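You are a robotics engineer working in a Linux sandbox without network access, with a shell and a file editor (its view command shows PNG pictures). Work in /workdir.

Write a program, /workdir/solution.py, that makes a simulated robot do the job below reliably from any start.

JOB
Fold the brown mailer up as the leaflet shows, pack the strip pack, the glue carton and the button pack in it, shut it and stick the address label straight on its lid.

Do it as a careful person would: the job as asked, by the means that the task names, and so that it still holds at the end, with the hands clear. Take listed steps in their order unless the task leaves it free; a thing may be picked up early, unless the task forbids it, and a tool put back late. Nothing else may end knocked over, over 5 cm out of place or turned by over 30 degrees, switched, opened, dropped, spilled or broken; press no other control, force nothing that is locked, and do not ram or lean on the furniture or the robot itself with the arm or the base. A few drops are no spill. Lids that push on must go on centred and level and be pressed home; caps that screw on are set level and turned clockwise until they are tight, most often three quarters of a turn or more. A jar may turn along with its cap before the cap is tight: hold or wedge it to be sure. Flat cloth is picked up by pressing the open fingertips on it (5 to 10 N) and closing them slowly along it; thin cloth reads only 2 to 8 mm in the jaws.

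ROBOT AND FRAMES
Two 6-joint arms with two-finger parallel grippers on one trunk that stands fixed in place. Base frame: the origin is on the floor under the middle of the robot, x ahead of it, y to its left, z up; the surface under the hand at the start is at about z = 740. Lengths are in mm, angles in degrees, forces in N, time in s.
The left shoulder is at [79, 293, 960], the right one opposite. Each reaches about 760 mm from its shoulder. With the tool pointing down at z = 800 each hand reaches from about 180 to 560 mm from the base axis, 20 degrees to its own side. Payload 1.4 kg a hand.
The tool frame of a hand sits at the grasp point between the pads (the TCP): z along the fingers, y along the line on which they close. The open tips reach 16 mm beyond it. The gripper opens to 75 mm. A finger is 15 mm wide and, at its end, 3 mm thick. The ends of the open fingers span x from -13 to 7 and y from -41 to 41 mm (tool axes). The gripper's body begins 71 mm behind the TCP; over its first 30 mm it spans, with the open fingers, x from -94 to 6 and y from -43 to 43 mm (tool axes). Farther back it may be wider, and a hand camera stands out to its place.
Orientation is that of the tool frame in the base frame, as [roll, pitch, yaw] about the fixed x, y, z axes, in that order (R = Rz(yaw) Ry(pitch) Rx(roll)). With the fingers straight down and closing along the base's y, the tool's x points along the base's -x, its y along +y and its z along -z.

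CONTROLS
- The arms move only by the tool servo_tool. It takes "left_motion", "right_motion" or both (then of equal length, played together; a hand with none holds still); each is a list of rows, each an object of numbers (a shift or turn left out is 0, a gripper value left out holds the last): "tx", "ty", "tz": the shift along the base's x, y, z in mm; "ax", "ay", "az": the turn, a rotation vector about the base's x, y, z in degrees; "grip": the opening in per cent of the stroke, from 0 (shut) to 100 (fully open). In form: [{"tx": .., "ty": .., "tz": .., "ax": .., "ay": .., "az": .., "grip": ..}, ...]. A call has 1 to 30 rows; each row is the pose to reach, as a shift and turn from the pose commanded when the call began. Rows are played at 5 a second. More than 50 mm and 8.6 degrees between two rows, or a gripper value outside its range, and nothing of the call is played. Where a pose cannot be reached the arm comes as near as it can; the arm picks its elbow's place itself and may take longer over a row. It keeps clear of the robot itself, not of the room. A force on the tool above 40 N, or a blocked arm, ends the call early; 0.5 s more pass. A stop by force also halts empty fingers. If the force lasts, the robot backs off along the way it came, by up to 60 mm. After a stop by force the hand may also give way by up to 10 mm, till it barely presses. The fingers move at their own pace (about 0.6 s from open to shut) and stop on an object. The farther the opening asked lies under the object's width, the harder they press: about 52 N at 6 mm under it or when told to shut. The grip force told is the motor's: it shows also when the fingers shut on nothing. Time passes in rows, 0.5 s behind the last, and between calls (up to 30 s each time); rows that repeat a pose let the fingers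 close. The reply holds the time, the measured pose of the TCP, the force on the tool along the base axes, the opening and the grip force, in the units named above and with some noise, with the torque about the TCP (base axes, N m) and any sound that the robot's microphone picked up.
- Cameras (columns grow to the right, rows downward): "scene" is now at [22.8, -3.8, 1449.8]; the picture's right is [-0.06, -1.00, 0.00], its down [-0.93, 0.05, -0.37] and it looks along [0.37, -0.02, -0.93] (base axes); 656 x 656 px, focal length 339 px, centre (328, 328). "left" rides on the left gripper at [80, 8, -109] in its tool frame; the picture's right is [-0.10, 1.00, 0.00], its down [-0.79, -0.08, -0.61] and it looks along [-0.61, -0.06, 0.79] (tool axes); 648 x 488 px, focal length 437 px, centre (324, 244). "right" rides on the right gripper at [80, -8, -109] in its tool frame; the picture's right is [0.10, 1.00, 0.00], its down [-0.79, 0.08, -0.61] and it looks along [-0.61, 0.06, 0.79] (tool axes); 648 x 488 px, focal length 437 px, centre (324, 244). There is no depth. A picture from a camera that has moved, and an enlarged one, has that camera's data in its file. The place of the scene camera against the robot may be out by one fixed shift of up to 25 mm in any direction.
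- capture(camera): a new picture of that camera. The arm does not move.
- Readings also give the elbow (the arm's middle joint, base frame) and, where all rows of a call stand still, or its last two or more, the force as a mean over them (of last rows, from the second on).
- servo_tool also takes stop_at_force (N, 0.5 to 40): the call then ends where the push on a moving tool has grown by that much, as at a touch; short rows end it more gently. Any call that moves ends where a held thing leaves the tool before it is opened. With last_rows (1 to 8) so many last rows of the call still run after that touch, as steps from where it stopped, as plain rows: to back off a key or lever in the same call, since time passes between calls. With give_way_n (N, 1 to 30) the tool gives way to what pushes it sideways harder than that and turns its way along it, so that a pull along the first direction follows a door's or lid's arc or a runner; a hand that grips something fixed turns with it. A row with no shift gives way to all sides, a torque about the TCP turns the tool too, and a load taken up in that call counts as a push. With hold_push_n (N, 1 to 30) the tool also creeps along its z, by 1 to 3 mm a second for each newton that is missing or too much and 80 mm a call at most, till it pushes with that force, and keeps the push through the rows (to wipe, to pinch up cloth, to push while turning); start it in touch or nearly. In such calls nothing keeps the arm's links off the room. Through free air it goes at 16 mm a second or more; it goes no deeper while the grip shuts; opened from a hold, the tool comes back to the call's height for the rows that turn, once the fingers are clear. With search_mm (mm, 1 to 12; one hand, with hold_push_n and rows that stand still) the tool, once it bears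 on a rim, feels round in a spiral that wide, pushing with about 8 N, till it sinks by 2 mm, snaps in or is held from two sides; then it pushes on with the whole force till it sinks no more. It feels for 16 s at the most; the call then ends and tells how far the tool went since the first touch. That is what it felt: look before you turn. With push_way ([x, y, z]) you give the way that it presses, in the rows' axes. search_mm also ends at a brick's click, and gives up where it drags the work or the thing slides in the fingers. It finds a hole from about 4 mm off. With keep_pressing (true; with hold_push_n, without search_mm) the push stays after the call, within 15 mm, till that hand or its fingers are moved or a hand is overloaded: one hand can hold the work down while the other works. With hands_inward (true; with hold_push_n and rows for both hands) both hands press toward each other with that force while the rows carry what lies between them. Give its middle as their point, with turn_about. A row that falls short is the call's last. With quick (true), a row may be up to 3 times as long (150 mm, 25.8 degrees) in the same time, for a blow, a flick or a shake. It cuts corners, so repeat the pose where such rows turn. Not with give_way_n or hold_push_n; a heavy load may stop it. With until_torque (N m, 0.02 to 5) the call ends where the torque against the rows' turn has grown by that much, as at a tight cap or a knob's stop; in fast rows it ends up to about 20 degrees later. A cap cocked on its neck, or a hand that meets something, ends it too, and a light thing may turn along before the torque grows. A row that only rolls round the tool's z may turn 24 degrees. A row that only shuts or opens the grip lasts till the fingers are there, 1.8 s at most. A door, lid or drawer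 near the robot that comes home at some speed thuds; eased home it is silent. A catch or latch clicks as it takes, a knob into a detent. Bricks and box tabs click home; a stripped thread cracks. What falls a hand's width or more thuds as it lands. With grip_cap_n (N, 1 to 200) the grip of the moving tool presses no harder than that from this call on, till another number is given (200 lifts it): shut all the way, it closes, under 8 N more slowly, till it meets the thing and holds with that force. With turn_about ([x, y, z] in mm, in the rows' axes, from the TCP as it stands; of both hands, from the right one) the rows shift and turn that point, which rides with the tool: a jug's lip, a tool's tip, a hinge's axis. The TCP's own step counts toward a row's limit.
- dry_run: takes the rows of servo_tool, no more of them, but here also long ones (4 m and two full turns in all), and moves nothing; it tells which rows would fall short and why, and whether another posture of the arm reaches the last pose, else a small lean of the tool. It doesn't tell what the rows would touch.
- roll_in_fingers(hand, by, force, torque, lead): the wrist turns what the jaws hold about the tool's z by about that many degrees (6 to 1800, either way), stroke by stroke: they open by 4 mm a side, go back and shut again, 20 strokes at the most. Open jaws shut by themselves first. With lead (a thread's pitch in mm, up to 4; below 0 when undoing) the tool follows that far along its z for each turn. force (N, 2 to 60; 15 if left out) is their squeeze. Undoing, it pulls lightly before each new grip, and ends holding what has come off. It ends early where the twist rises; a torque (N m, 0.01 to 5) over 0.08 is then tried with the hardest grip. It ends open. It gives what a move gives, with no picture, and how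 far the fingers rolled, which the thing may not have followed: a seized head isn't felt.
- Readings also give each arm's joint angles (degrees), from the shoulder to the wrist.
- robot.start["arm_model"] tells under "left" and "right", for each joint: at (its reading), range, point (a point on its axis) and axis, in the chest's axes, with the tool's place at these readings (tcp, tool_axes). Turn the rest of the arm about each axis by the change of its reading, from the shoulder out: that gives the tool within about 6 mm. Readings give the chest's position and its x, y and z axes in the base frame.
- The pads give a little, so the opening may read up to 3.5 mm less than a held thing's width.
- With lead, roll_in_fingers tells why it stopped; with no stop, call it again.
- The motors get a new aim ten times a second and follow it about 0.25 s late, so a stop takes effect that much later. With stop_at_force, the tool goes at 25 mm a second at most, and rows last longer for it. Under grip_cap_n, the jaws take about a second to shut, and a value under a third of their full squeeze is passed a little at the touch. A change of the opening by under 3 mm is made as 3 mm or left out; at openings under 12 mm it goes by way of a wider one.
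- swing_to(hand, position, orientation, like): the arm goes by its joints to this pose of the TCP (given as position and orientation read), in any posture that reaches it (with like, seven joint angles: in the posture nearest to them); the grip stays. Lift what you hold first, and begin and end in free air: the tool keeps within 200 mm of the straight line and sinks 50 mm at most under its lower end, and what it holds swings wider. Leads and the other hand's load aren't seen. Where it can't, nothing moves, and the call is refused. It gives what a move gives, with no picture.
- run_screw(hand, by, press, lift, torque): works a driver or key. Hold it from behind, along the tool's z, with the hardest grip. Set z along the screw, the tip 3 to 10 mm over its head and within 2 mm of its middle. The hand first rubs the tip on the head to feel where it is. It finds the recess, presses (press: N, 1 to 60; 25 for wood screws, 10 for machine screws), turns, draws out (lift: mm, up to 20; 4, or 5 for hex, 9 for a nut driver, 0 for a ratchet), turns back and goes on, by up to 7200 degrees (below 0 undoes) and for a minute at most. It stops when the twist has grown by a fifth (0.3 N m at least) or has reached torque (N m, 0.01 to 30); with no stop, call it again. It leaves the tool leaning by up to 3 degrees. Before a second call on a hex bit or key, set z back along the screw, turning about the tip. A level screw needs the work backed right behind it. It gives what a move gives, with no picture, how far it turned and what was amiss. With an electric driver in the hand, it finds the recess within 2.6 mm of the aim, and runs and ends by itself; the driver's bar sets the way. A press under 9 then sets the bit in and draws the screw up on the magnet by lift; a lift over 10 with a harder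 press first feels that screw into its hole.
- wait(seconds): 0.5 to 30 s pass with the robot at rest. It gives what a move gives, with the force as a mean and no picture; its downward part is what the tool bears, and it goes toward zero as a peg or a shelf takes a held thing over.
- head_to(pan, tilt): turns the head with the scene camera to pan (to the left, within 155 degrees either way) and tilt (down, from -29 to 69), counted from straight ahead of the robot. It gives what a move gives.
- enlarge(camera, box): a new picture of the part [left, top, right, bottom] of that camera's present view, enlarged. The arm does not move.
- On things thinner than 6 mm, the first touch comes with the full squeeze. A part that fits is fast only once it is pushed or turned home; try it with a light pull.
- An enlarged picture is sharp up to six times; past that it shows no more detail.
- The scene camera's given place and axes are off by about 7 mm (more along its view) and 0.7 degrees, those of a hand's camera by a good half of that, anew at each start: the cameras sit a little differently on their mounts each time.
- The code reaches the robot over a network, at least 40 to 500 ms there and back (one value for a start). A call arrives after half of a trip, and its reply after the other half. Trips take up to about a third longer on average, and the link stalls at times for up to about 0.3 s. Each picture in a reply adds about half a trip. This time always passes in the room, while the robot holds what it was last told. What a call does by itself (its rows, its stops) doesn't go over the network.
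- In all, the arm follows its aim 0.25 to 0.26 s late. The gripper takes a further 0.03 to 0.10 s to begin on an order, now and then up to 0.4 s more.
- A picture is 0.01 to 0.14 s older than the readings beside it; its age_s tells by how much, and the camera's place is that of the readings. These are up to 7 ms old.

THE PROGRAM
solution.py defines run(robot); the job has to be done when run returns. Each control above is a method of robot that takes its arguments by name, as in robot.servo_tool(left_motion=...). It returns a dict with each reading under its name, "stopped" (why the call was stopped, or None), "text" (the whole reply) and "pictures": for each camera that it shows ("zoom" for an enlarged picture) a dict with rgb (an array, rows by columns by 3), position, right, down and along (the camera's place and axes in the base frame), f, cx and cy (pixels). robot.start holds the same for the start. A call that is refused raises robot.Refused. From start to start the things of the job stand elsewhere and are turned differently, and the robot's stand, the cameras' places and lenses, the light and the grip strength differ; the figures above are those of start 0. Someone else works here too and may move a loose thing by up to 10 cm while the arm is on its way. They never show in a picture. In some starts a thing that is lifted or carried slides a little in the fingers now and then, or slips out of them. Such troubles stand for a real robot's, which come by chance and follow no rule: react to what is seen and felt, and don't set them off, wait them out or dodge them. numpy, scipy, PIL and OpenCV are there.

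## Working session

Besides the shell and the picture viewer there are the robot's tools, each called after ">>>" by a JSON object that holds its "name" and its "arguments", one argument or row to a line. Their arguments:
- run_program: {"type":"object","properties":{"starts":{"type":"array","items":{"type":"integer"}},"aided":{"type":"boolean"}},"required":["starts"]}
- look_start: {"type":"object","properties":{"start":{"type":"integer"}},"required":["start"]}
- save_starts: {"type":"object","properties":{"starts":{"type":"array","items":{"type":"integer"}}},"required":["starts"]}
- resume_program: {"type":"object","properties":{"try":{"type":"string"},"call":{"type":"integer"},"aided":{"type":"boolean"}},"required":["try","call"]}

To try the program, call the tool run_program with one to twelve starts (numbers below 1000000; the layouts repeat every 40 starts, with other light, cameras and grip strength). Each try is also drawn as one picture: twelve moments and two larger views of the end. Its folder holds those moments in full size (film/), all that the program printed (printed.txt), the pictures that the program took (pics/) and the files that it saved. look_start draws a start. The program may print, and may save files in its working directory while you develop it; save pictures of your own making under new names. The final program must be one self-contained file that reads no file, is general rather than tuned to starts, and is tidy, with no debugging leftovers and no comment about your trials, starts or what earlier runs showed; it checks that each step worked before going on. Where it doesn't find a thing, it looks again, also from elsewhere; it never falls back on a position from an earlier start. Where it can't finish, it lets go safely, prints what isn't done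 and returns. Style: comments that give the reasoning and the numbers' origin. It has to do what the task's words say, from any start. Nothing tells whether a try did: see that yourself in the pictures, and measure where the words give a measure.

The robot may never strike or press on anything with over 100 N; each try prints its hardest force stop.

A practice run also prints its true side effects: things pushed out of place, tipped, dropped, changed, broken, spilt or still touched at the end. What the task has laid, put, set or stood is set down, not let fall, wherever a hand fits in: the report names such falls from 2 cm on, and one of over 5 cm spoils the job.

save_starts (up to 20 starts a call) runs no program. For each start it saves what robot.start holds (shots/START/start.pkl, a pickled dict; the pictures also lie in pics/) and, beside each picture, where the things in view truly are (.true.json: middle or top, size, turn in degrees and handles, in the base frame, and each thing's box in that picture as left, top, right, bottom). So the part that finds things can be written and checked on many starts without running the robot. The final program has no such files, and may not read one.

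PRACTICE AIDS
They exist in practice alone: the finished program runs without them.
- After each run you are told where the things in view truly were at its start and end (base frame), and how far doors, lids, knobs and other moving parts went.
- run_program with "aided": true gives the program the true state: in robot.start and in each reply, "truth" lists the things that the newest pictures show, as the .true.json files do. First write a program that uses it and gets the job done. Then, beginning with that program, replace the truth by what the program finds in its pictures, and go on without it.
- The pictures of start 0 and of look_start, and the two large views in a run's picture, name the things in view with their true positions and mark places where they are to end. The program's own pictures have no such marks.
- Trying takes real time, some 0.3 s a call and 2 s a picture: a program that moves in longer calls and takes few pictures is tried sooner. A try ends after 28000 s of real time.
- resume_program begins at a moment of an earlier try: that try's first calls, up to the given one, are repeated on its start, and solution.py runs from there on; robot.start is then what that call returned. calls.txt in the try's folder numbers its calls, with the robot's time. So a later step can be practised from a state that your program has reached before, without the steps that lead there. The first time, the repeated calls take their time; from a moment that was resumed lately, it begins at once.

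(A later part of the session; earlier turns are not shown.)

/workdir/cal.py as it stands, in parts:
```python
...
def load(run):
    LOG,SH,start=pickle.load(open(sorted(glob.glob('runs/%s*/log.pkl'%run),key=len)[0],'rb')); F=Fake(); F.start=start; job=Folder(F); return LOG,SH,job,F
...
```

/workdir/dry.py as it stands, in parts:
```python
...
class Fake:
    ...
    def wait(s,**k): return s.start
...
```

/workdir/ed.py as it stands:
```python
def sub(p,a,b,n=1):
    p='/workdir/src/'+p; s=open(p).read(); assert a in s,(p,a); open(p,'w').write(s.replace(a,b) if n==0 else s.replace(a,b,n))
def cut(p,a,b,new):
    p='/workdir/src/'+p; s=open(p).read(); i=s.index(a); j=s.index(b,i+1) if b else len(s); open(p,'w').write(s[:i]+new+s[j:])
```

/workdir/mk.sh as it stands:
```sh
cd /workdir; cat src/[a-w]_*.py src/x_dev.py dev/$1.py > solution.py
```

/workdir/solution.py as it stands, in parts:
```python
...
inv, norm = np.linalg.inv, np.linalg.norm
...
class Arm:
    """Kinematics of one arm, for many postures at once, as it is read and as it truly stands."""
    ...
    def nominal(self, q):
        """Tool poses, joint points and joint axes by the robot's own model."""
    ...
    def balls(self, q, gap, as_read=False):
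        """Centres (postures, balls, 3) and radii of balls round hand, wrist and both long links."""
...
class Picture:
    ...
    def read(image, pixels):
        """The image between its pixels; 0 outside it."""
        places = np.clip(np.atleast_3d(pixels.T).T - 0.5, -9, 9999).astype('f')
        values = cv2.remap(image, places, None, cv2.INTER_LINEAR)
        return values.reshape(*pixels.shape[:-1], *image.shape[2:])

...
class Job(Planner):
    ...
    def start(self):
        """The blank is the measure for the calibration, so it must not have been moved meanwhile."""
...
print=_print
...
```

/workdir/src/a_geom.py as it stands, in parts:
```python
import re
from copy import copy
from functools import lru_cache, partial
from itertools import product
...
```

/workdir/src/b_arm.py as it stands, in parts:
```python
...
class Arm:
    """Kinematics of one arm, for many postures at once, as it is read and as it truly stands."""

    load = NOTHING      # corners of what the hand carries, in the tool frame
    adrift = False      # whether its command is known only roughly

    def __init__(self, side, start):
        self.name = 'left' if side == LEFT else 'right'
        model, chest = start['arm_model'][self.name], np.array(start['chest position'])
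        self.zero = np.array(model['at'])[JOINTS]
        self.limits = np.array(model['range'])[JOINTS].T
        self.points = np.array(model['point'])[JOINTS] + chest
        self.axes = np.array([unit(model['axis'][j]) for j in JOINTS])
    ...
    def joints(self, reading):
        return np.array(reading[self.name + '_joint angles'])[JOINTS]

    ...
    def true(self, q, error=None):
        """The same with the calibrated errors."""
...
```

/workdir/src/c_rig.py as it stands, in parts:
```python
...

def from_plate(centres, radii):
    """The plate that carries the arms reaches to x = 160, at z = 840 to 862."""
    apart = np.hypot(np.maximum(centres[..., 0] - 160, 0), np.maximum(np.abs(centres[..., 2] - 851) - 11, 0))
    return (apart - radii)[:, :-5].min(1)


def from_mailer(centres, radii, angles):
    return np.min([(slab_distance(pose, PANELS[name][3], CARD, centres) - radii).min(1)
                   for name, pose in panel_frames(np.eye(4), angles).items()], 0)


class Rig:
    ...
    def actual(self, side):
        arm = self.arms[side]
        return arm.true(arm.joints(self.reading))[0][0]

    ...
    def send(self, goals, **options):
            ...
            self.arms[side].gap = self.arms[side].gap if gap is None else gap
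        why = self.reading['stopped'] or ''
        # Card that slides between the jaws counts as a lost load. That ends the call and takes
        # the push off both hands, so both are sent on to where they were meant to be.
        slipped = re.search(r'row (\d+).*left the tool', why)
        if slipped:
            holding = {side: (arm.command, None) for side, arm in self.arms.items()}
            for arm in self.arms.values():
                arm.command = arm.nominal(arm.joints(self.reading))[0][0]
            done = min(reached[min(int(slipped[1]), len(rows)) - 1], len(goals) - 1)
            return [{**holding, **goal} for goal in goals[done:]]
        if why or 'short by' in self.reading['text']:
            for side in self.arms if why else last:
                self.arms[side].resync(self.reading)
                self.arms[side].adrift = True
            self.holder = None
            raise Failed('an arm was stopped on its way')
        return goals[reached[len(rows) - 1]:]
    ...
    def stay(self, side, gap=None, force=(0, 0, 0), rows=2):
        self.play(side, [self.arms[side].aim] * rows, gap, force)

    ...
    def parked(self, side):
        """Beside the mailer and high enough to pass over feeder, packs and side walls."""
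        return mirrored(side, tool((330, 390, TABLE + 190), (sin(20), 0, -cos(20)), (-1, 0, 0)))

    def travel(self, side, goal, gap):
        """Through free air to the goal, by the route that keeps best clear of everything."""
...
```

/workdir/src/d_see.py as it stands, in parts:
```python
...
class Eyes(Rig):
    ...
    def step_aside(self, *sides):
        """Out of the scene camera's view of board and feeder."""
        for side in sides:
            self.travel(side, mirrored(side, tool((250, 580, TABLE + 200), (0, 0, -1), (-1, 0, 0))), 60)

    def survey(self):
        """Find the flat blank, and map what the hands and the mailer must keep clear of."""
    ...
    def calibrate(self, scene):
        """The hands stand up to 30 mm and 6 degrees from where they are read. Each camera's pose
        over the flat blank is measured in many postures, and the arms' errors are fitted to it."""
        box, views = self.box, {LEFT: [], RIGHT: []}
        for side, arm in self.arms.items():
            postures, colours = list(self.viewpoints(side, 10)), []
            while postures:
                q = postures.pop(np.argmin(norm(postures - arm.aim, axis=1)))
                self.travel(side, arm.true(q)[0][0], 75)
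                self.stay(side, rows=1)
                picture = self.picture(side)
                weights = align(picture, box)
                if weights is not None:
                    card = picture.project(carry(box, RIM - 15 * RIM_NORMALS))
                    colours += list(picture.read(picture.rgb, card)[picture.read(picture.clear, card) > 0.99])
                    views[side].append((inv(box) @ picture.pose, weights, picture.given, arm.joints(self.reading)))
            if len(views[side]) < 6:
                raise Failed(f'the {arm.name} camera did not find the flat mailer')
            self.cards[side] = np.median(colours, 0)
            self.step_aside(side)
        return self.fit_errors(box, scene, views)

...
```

```bash
cd /workdir; cat > dry1.py <<'E'
__name__='x'; exec(open('/workdir/solution.py').read())
S=pickle.load(open('shots/24/start.pkl','rb')); a=Arm(1,S)
for q in ([-41,-26.9,140.6,73.4,58.2,14.4],[-37.5,-26.9,140,72,61.8,12.2],[-30.3,-22.8,134.6,63.8,69.5,1.6],[-41.4,-25.6,137.7,77.9,58.3,21.4],[-41.4,-45,137.7,77.9,58.3,21.4],[0,-38,125,60,70,20],[-19.8,-5.9,117.7,49.3,83.4,-18.7]):
    c,r=a.balls(np.array([q]),60,True); c=c[0]; n=len(r)-12
    d=np.hypot(norm(c[:n,:2]-(60,300),axis=1),np.maximum(c[:n,2]-960,0))-r[:n]
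    e=(norm(c[:n,None]-c[-5:],axis=2)-r[:n,None]).min()
    print(q,d.min(),c[d.argmin()],e,a.nominal(np.array([q]))[0][0][:3,3])
E
python3 dry1.py
```

```text
[-41, -26.9, 140.6, 73.4, 58.2, 14.4] 74.52934112205357 [144.1 320.4 962.3] 50.774268082466705 [184.6 279.8 948.9]
[-37.5, -26.9, 140, 72, 61.8, 12.2] 78.13149584333738 [145.8 327.6 959.3] 46.87843063137423 [182.2 284.3 942.7]
[-30.3, -22.8, 134.6, 63.8, 69.5, 1.6] 76.63297045259291 [ 116.6  308.4 1037.8] 44.70614561817861 [211.9 319.9 935.8]
[-41.4, -25.6, 137.7, 77.9, 58.3, 21.4] 74.15199951886233 [142.8 313.4 979.5] 69.67461485265962 [186.3 276.5 964.4]
[-41.4, -45, 137.7, 77.9, 58.3, 21.4] 71.89927127505808 [135.8 307.2 995.3] 69.67461485265943 [182.6 273.3 983.8]
[0, -38, 125, 60, 70, 20] 131.5547115505207 [ 120.   242.5 1086.7] 105.80255064508387 [ 247.   228.9 1029.2]
[-19.8, -5.9, 117.7, 49.3, 83.4, -18.7] 168.75924081262343 [ 211.9  390.3 1026.5] 143.01690460080067 [326.3 390.4 945.7]
```

```bash
cd /workdir; python3 - <<'E'
exec(open('/workdir/ed.py').read())
cut('c_rig.py','def from_plate','def from_mailer','''def from_plate(centres, radii):
    """The plate that carries the arms reaches to x = 160, at z = 840 to 862; the hands must also
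    keep 60 mm from the shoulders that stand on it."""
    x, y, z = np.moveaxis(centres, 2, 0)
    plate = np.hypot(np.maximum(x - 160, 0), np.maximum(np.abs(z - 851) - 11, 0)) - radii
    shoulder = norm([x - 60, np.abs(y) - 300, z - 960], axis=0) - 60 - radii
    return np.minimum(plate[:, :-5].min(1), shoulder[:, :-12].min(1))


''')
sub('b_arm.py','adrift = False      # whether its command is known only roughly','adrift = True       # whether its command is known only roughly')
sub('c_rig.py','''                arm.command = arm.nominal(arm.joints(self.reading))[0][0]
''','''                arm.command, arm.adrift = arm.nominal(arm.joints(self.reading))[0][0], True
''')
cut('c_rig.py','            arm = self.arms[side]\n            self.travel(side, self.parked',None,'''            self.travel(side, self.parked(side), self.arms[side].gap)
            self.anchor(side)

    def anchor(self, side):
        """Rows count from the last command, which the start and any stop leave uncertain by some
        millimetres. swing_to, in free air, sets it anew."""
        arm = self.arms[side]
        if arm.adrift:
            self.reading = self.robot.swing_to(
                hand=arm.name, position=arm.command[:3, 3].tolist(), like=np.insert(arm.aim, 2, 0).tolist(),
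                orientation=Rotation.from_matrix(arm.command[:3, :3]).as_euler('xyz', degrees=True).tolist())
            arm.adrift = False
''')
sub('d_see.py','''(0, 0, -1), (-1, 0, 0))), 60)
''','''(0, 0, -1), (-1, 0, 0))), 60)
            self.anchor(side)
''')
sub('d_see.py','''                self.travel(side, arm.true(q)[0][0], 75)
                self.stay(side, rows=1)
''','''                try:
                    self.travel(side, arm.true(q)[0][0], 75)
                except Failed:
                    continue
                self.stay(side, rows=1)
''')
E
grep -n "class Fake" -A22 plan.py off.py | head -50; cat tl.py
```

```text
import sys,glob
# tl.py RUN_startS [t0 t1]: summary lines, or all lines between two times
import re
L=open(glob.glob('/workdir/runs/%s/tell.txt'%sys.argv[1])[0]).read().split('\n')
if len(sys.argv)==2: print('\n'.join(l[:150] for l in L if not re.match(r'\d|   spots|   leg|  !!',l)))
else:
    t=0
    for l in L:
        m=re.match(r'[ =!]*(\d+)',l); t=int(m[1]) if m else t
        if int(sys.argv[2])<=t<=int(sys.argv[3]): print(l[:140])
```

```bash
cd /workdir; grep -n "class Fake" -A16 *.py | head -40; head -12 plan.py
```

```text
dry.py:4:class Fake:
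dry.py-5-    fake=1
dry.py-6-    def __init__(s): s.start=pickle.load(open('shots/36/start.pkl','rb'))
dry.py-7-    def servo_tool(s,**k): return dict(s.start,truth=[],stopped=None,text='')
dry.py-8-    def wait(s,**k): return s.start
dry.py-9-def watch(job,limit=8):
dry.py-10-    job.actual=lambda s:job.arms[s].pose()
dry.py-11-    play=job.play; log=[]
dry.py-12-    for arm in job.arms.values():
dry.py-13-        def order(q,f,arm=arm,o=arm.order):
dry.py-14-            p=o(q,f); log.append(arm.ordered); return p
dry.py-15-        arm.order=order
dry.py-16-    def where(): return ([0]+[f.lineno for f in __import__('traceback').extract_stack() if f.name not in('follow','line','slide','stroke','<module>','hold','let_go','where','play2','stay','travel','reach','park')])[-1]
dry.py-17-    def play2(side,q,gap=None,force=(0,0,0),miss=None):
dry.py-18-        if not np.isscalar(side): return play(side,q,gap,force)
dry.py-19-        q=np.array(q); A=job.arms[side]; B=job.arms[-side]; g=A.gap if gap is None else np.max(gap); del log[:]
dry.py-20-        play(side,q,gap,force); c=np.array(log)
exec(open('/workdir/dry.py').read())
import time
def A(**k):
    a={}
    for n,v in k.items():
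        if n in('front','back','lid','tuck'): a[n]=v
        elif n=='ears': a.update({(w+' ear',s):v for w in('front','back') for s in(1,-1)})
        elif n=='rolled':
            for s in v: a.update({('outer',s):90,('top',s):81,('inner',s):99})
        elif n=='wings':
            for s in v: a[('wing',s)]=100
    return a
```

```bash
cd /workdir; python3 - <<'E'
exec(open('/workdir/ed.py').read())
s=open('dry.py').read().replace("    def wait(s,**k): return s.start\n","    def wait(s,**k): return s.start\n    swing_to=servo_tool\n    Refused=KeyError\n"); open('dry.py','w').write(s)
cut('c_rig.py','        if arm.adrift:\n',None,'''        if arm.adrift:
            angles = Rotation.from_matrix(arm.command[:3, :3]).as_euler('xyz', degrees=True)
            with suppress(self.robot.Refused):
                self.reading = self.robot.swing_to(hand=arm.name, position=arm.command[:3, 3].tolist(),
                                                   orientation=angles.tolist(), like=np.insert(arm.aim, 2, 0).tolist())
                arm.adrift = False
''')
sub('a_geom.py','from copy import copy\n','from contextlib import suppress\nfrom copy import copy\n')
E
cat src/d_track.py; sh mk.sh f1
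```

```text
# ---------------------------------------------------------------- following the mailer's shape

def edge_model():
    """Points along every panel's edges with their outward normals and their panel's number, and
    each panel's bounding lines (a x + b y + c < 0 inside)."""
    samples, bounds = [], []
    for k, (*_, outline) in enumerate(PANELS.values()):
        points, normals = along_edges(outline, 8)
        samples.append(np.c_[at_height(points, CARD / 2), at_height(normals, 0), np.full(len(points), k)])
        bounds.append(np.resize(np.c_[outward(outline), -np.sum(outward(outline) * outline, 1)], (10, 3)))
    samples = np.vstack(samples)
    return samples[:, :3], samples[:, 3:6], samples[:, 6].astype(int), np.array(bounds, 'f')


def hangs_on(name, other):
    return name is not None and (name == other or hangs_on(PANELS[name][0], other))


EDGE_POINTS, EDGE_NORMALS, OWNERS, BOUNDS = edge_model()
CREASES = ['tilt', *list(PANELS)[1:]]
CARRIED = np.array([[name == 'tilt' or hangs_on(panel, name) for name in CREASES] for panel in PANELS])[OWNERS]


def shapes(angles, name):
    """The mailer's shapes with one crease at all angles."""
    if name == 'back':
        # The blank rests either on its floor or on its lid.
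        return [{**angles, name: a, 'tilt': tilt} for a in range(0, 125, 4) for tilt in {0, a * (a < 30)}]
    if name[0] == 'top':
        # The two creases of the narrow top cannot be told apart.
        return [{**angles, name: a * 0.45, ('inner', name[1]): a * 0.55} for a in range(0, 190, 5)]
    if name == 'lid' and angles.get('tuck', 0) > 25:
        return [{**angles, name: a, 'tuck': tuck} for a in range(-12, 96, 4) for tuck in (50, 70, 90)]
    return [{**angles, name: a} for a in range(-12, 125, 4)]


class Sighting:
    """Fits the mailer's pose and the angles of its creases to one picture of the scene camera."""

    def __init__(self, picture, card, obstacles, fixed):
        self.picture, self.eye, self.fixed = picture, picture.pose[:3, 3], fixed
        red, green, blue = np.moveaxis(picture.rgb / np.float32(card), 2, 0)
        # In light and in shade the card's blue is about as strong as its red, on this scale;
        # that of the table and of white paper is 1.5 to 1.7 times as strong.
        self.tint = np.clip((1.33 * red - blue) / (0.12 * red + 0.01), -1, 1)
        brown = picture.from_above(self.tint * (picture.clear > 0.99), TABLE)
        # The board is brown too, and so are the drawings on the leaflet.
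        brown = np.where(obstacles['leaflet'][0] < 8, np.minimum(brown, 0.3), brown)
        self.brown = np.where(obstacles['board'][0] < 20, np.minimum(brown, 0), brown).astype('f')
        self.red, light = red.copy(), np.log(red + green + 0.15)
        dx, dy = cv2.Sobel(light, -1, 1, 0), cv2.Sobel(light, -1, 0, 1)
        self.grain = cv2.GaussianBlur(np.dstack([dx * dx, 2 * dx * dy, dy * dy]), (0, 0), 1.0)

    def shadow(self, box, angles):
        """The cells of GRID that the mailer hides."""
        cells = np.zeros(GRID.shape[:2], 'f')
        for name, pose in panel_frames(box, angles).items():
            corners = self.picture.behind(carry(pose, at_height(PANELS[name][3], CARD / 2)))
            cv2.fillConvexPoly(cells, np.round(8 * (corners[:, :2] - GRID[0, 0]) / CELL)[:, ::-1].astype('i4'), 1, shift=3)
        return cells

    def edges(self, box, angles):
        """The edges that the camera should see: which of the model's points, where they are, the
        direction across them, the length that each stands for, whether they outline the whole, and
        how far their panel's visible face looks upward."""
        frames = np.array(list(panel_frames(box, angles).values()))
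        spin = frames[OWNERS, :3, :3]
        points = np.einsum('pij,pj->pi', spin, EDGE_POINTS) + frames[OWNERS, :3, 3]
        normals, faces = np.einsum('pij,pj->pi', spin, EDGE_NORMALS), spin[:, :, 2]
        rays = points - self.eye
        across = np.cross(rays, np.cross(normals, faces))
        length = norm(across, axis=1) / norm(rays, axis=1)
        across *= (np.sign(np.sum(across * normals, 1)) / norm(across, axis=1))[:, None]
        # Both edges of a panel that is seen edge-on fall on one line in the picture.
        length *= np.minimum(0.5 + 4 * np.abs(np.sum(faces * rays, 1)) / norm(rays, axis=1), 1)
        points += across * CARD / 2 * np.abs(np.sum(across * faces, 1))[:, None]
        # Where a ray that just misses the edge meets each panel, 1 being the edge's own distance.
        eyes = inv(frames)[:, :3] @ np.r_[self.eye, 1] - (0, 0, CARD / 2)
        local = ((points + across - self.eye) @ frames[:, :3, :3]).transpose(0, 2, 1).astype('f')
        far = np.float32(-eyes[:, 2:]) / local[:, 2]
        met = np.float32(eyes[..., None]) + far[:, None] * local
        met[:, 2] = 1
        far[((BOUNDS @ met).max(1) > 0.5) | (far < 0)] = np.inf
        behind = (far.min(0) - 1) * norm(rays, axis=1)
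        # A crease that is nearly flat hardly shows.
        bent = np.abs(np.sum(faces * frames[far.argmin(0), :3, 2], 1)) < cos(30)
        seen = (behind > -5) & (bent | (behind > 8)) & (self.picture.read(self.picture.clear, self.picture.project(points)) > 0.99)
        upward = -faces[:, 2] * np.sign(np.sum(faces * rays, 1))
        return seen, points[seen], across[seen], length[seen], np.isinf(behind[seen]), upward[seen]

    def strength(self, points, across, offsets):
        """How strongly the brightness changes across the edges, at these offsets from them."""
        pixels = self.picture.project(points[:, None] + np.array(offsets)[:, None] * across[:, None])
        way = self.picture.project(points + across) - self.picture.project(points)
        dx, dy = (way / norm(way, axis=1)[:, None]).T
        return np.sqrt(np.abs(np.einsum('pok,kp->po', self.picture.read(self.grain, pixels), [dx * dx, dx * dy, dy * dy])))

    def covers(self, box, angles):
        return np.vdot(self.shadow(box, angles), self.brown)

    def score(self, box, angles):
        """In cells of brown that are covered; an edge that shows counts like a strip 6 mm wide."""
        _, points, across, length, _, upward = self.edges(box, angles)
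        shows = np.clip(self.strength(points, across, (-1.5, 0, 1.5)).max(1) / 0.25 - 1, -1, 1)
        # The light comes from above: a face that looks up is not dark, nor one that looks down bright.
        red = self.picture.read(self.red, self.picture.project(points - 5 * across))
        shows -= (upward > 0.5) & (red < 0.5) | (upward < -0.2) & (red > 0.7)
        return self.covers(box, angles) + 3 * shows @ length

    def place(self, box, angles, reach):
        """The pose, within reach mm, at which the mailer's outline fits best."""
        best = (-np.inf, box)
        for yaw in span(-reach / 5, reach / 5, 4):
            turned = box @ flat(0, 0, yaw, 0)
            room = int(reach / CELL)
            fit = cv2.matchTemplate(np.pad(self.brown, room), self.shadow(turned, angles), cv2.TM_CCORR)
            if fit.max() > best[0]:
                # What stands high seems to move farther than it does.
                shift = 0.85 * CELL * (np.array(np.unravel_index(fit.argmax(), fit.shape)) - room)
                best = (fit.max(), frame((*shift, 0)) @ turned)
        return best[1]

    def refine(self, box, angles, loose, reaches):
        """Move the model's edges on to the nearest ones in the picture, sought within ever
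        shorter reaches. Only the loose creases are expected to have changed much."""
        believed = now = np.array([angles.get(name, 0) for name in CREASES], float)
        trust = np.array([0.02 if name in loose else 5 if name in self.fixed else 0.4 for name in CREASES])
        for reach in reaches:
            angles = dict(zip(CREASES, now))
            seen, points, across, length, outline, _ = self.edges(box, angles)
            offsets = np.linspace(-reach, reach, 41)
            pixels = self.picture.project(points[:, None] + offsets[:, None] * across[:, None])
            tint = self.picture.read(self.tint, pixels)
            # An outline has card on its inner side and none on the outer.
            parted = (2 * np.cumsum(tint, 1) - tint.sum(1, keepdims=True)) / 41
            worth = np.minimum(self.strength(points, across, offsets), 0.9)
            worth *= np.where(outline[:, None], np.clip(parted + 0.3, 0, 1), reach < 7) * (1 - 0.4 * np.abs(offsets) / reach)
            off, weight = offsets[worth.argmax(1)], length * np.clip(worth.max(1) / 0.3 - 0.5, 0, 1) * (0.4 + 0.6 * outline)
            frames = panel_frames(box, angles)
            slopes = [across[:, 0], across[:, 1], np.radians(np.cross(points - box[:3, 3], across)[:, 2])]
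            for k, name in enumerate(CREASES):
                pose, sense = (box, -1) if name == 'tilt' else (frames[name], 1)
                _, point, axis, _ = PANELS['back' if name == 'tilt' else name]
                lever = np.cross(points - carry(pose, (*point, CARD / 2)), across)
                slopes.append(np.radians(lever @ pose[:3, :2] @ axis) * sense * CARRIED[seen, k])
            slopes, change = np.array(slopes).T, np.zeros(len(slopes))
            prior = np.r_[0.1, 0.1, 0.3, trust * (1 + reach / 4)]
            for _ in range(4):
                weights = weight / (1 + ((off - slopes @ change) / (reach / 3)) ** 2)
                change = np.linalg.solve(slopes.T * weights @ slopes + np.diag(prior),
                                         slopes.T * weights @ off + prior * np.r_[0, 0, 0, believed - now])
            box, now = frame((*change[:2], 0)) @ box @ flat(0, 0, change[2], 0), now + change[3:]
            now[0] = np.clip(now[0], 0, 30)
        return box, dict(zip(CREASES, now))

    def misfit(self, box, angles):
        """The share of a band along the outline that is wrongly brown, or wrongly not."""
        cells = self.shadow(box, angles)
        depth = distance_transform_edt(cells) - distance_transform_edt(1 - cells)
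        band = (np.abs(depth) > 1.5) & (np.abs(depth) < 5)
        return np.mean((self.brown * np.sign(depth))[band] < -0.4) + max(0, 0.5 - np.mean(self.brown[band] != 0))

    def search(self, box, guesses, loose, doubtful, reach):
        """Start from the best of the guessed shapes, then try each loose crease at all angles.
        Doubtful creases are changed only where that clearly mends the outline."""
        def best(fits):
            return max(fits, key=lambda fit: self.score(*fit))

        fit = best(self.refine(self.place(box, angles, reach), angles, loose, (20, 12, 6, 4)) for angles in guesses)
        for _ in range(3):
            before = self.score(*fit)
            for name in loose:
                shape = best((fit[0], shape) for shape in shapes(fit[1], name))
                fit = best([fit, self.refine(*shape, loose, (6, 4))])
            for _ in doubtful[:2]:
                name, shape = max(((name, shape) for name in doubtful for shape in shapes(fit[1], name)[::2]),
                                  key=lambda pair: self.covers(fit[0], pair[1]))
                if self.covers(fit[0], shape) > self.covers(*fit) + 25:
                    fit = self.refine(fit[0], shape, [*loose, name], (12, 6, 4))
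            if self.score(*fit) < before + 20:
                break
            fit = best([fit, self.refine(*fit, loose, (15, 8, 5))])
        return self.refine(*fit, loose, (4, 3, 2))


class Watcher(Eyes):

    locked = ()     # the sides whose tabs have clicked home
    seen = {}       # the creases' angles at the last look

    def look(self, *creases):
        """Find the mailer's pose and shape anew; the named creases are those just worked on."""
        fixed = [name for name in CREASES[1:] if name[-1] in self.locked and name[0] != 'wing'
                 or name in ('front', 'back') and len(self.locked) == 2
                 or self.angles.get('lid', 0) > 84 and not creases]
        free = [name for name in CREASES[1:] if name not in fixed and name[0] != 'inner']
        fixed += [name for name in free if abs(self.angles.get(name, 0)) < 3 and 'ear' not in name[0]]
        # Work on its ears pushes the front wall about, and its edge lies against card.
        loose = [name for name in free if name in creases or name == 'front' and self.angles.get(name, 0) > 50]
        guesses = [self.angles, self.seen][:1 + bool(creases)]
        guesses = [{**angles, 'tilt': tilt} for angles in guesses
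                   for tilt in {0, angles.get('back', 0) * (3 < angles.get('back', 0) < 30)}]
        corners = np.vstack([carry(pose, at_height(PANELS[name][3], 0)) for angles in guesses
                             for name, pose in panel_frames(self.box, angles).items()])
        fits = []
        for reach, doubtful in ((50, []), (130, free), (260, free)):
            picture = self.picture(around=corners + at_height(rectangle(2 * reach, 2 * reach), 0)[:, None])
            sighting = Sighting(picture, self.cards[None], self.obstacles, fixed)
            fit = sighting.search(self.box, guesses, loose, doubtful, reach)
            fits.append((sighting.misfit(*fit), *fit))
            if fits[-1][0] < 0.012 * len(fits):
                break
        misfit, box, angles = min(fits, key=lambda fit: fit[0])
        self.expect(misfit < 0.1, 'the mailer is not to be made out')
        self.box, self.angles, self.seen, self.misfit = box, angles, dict(angles), [fit[0] for fit in fits]
```

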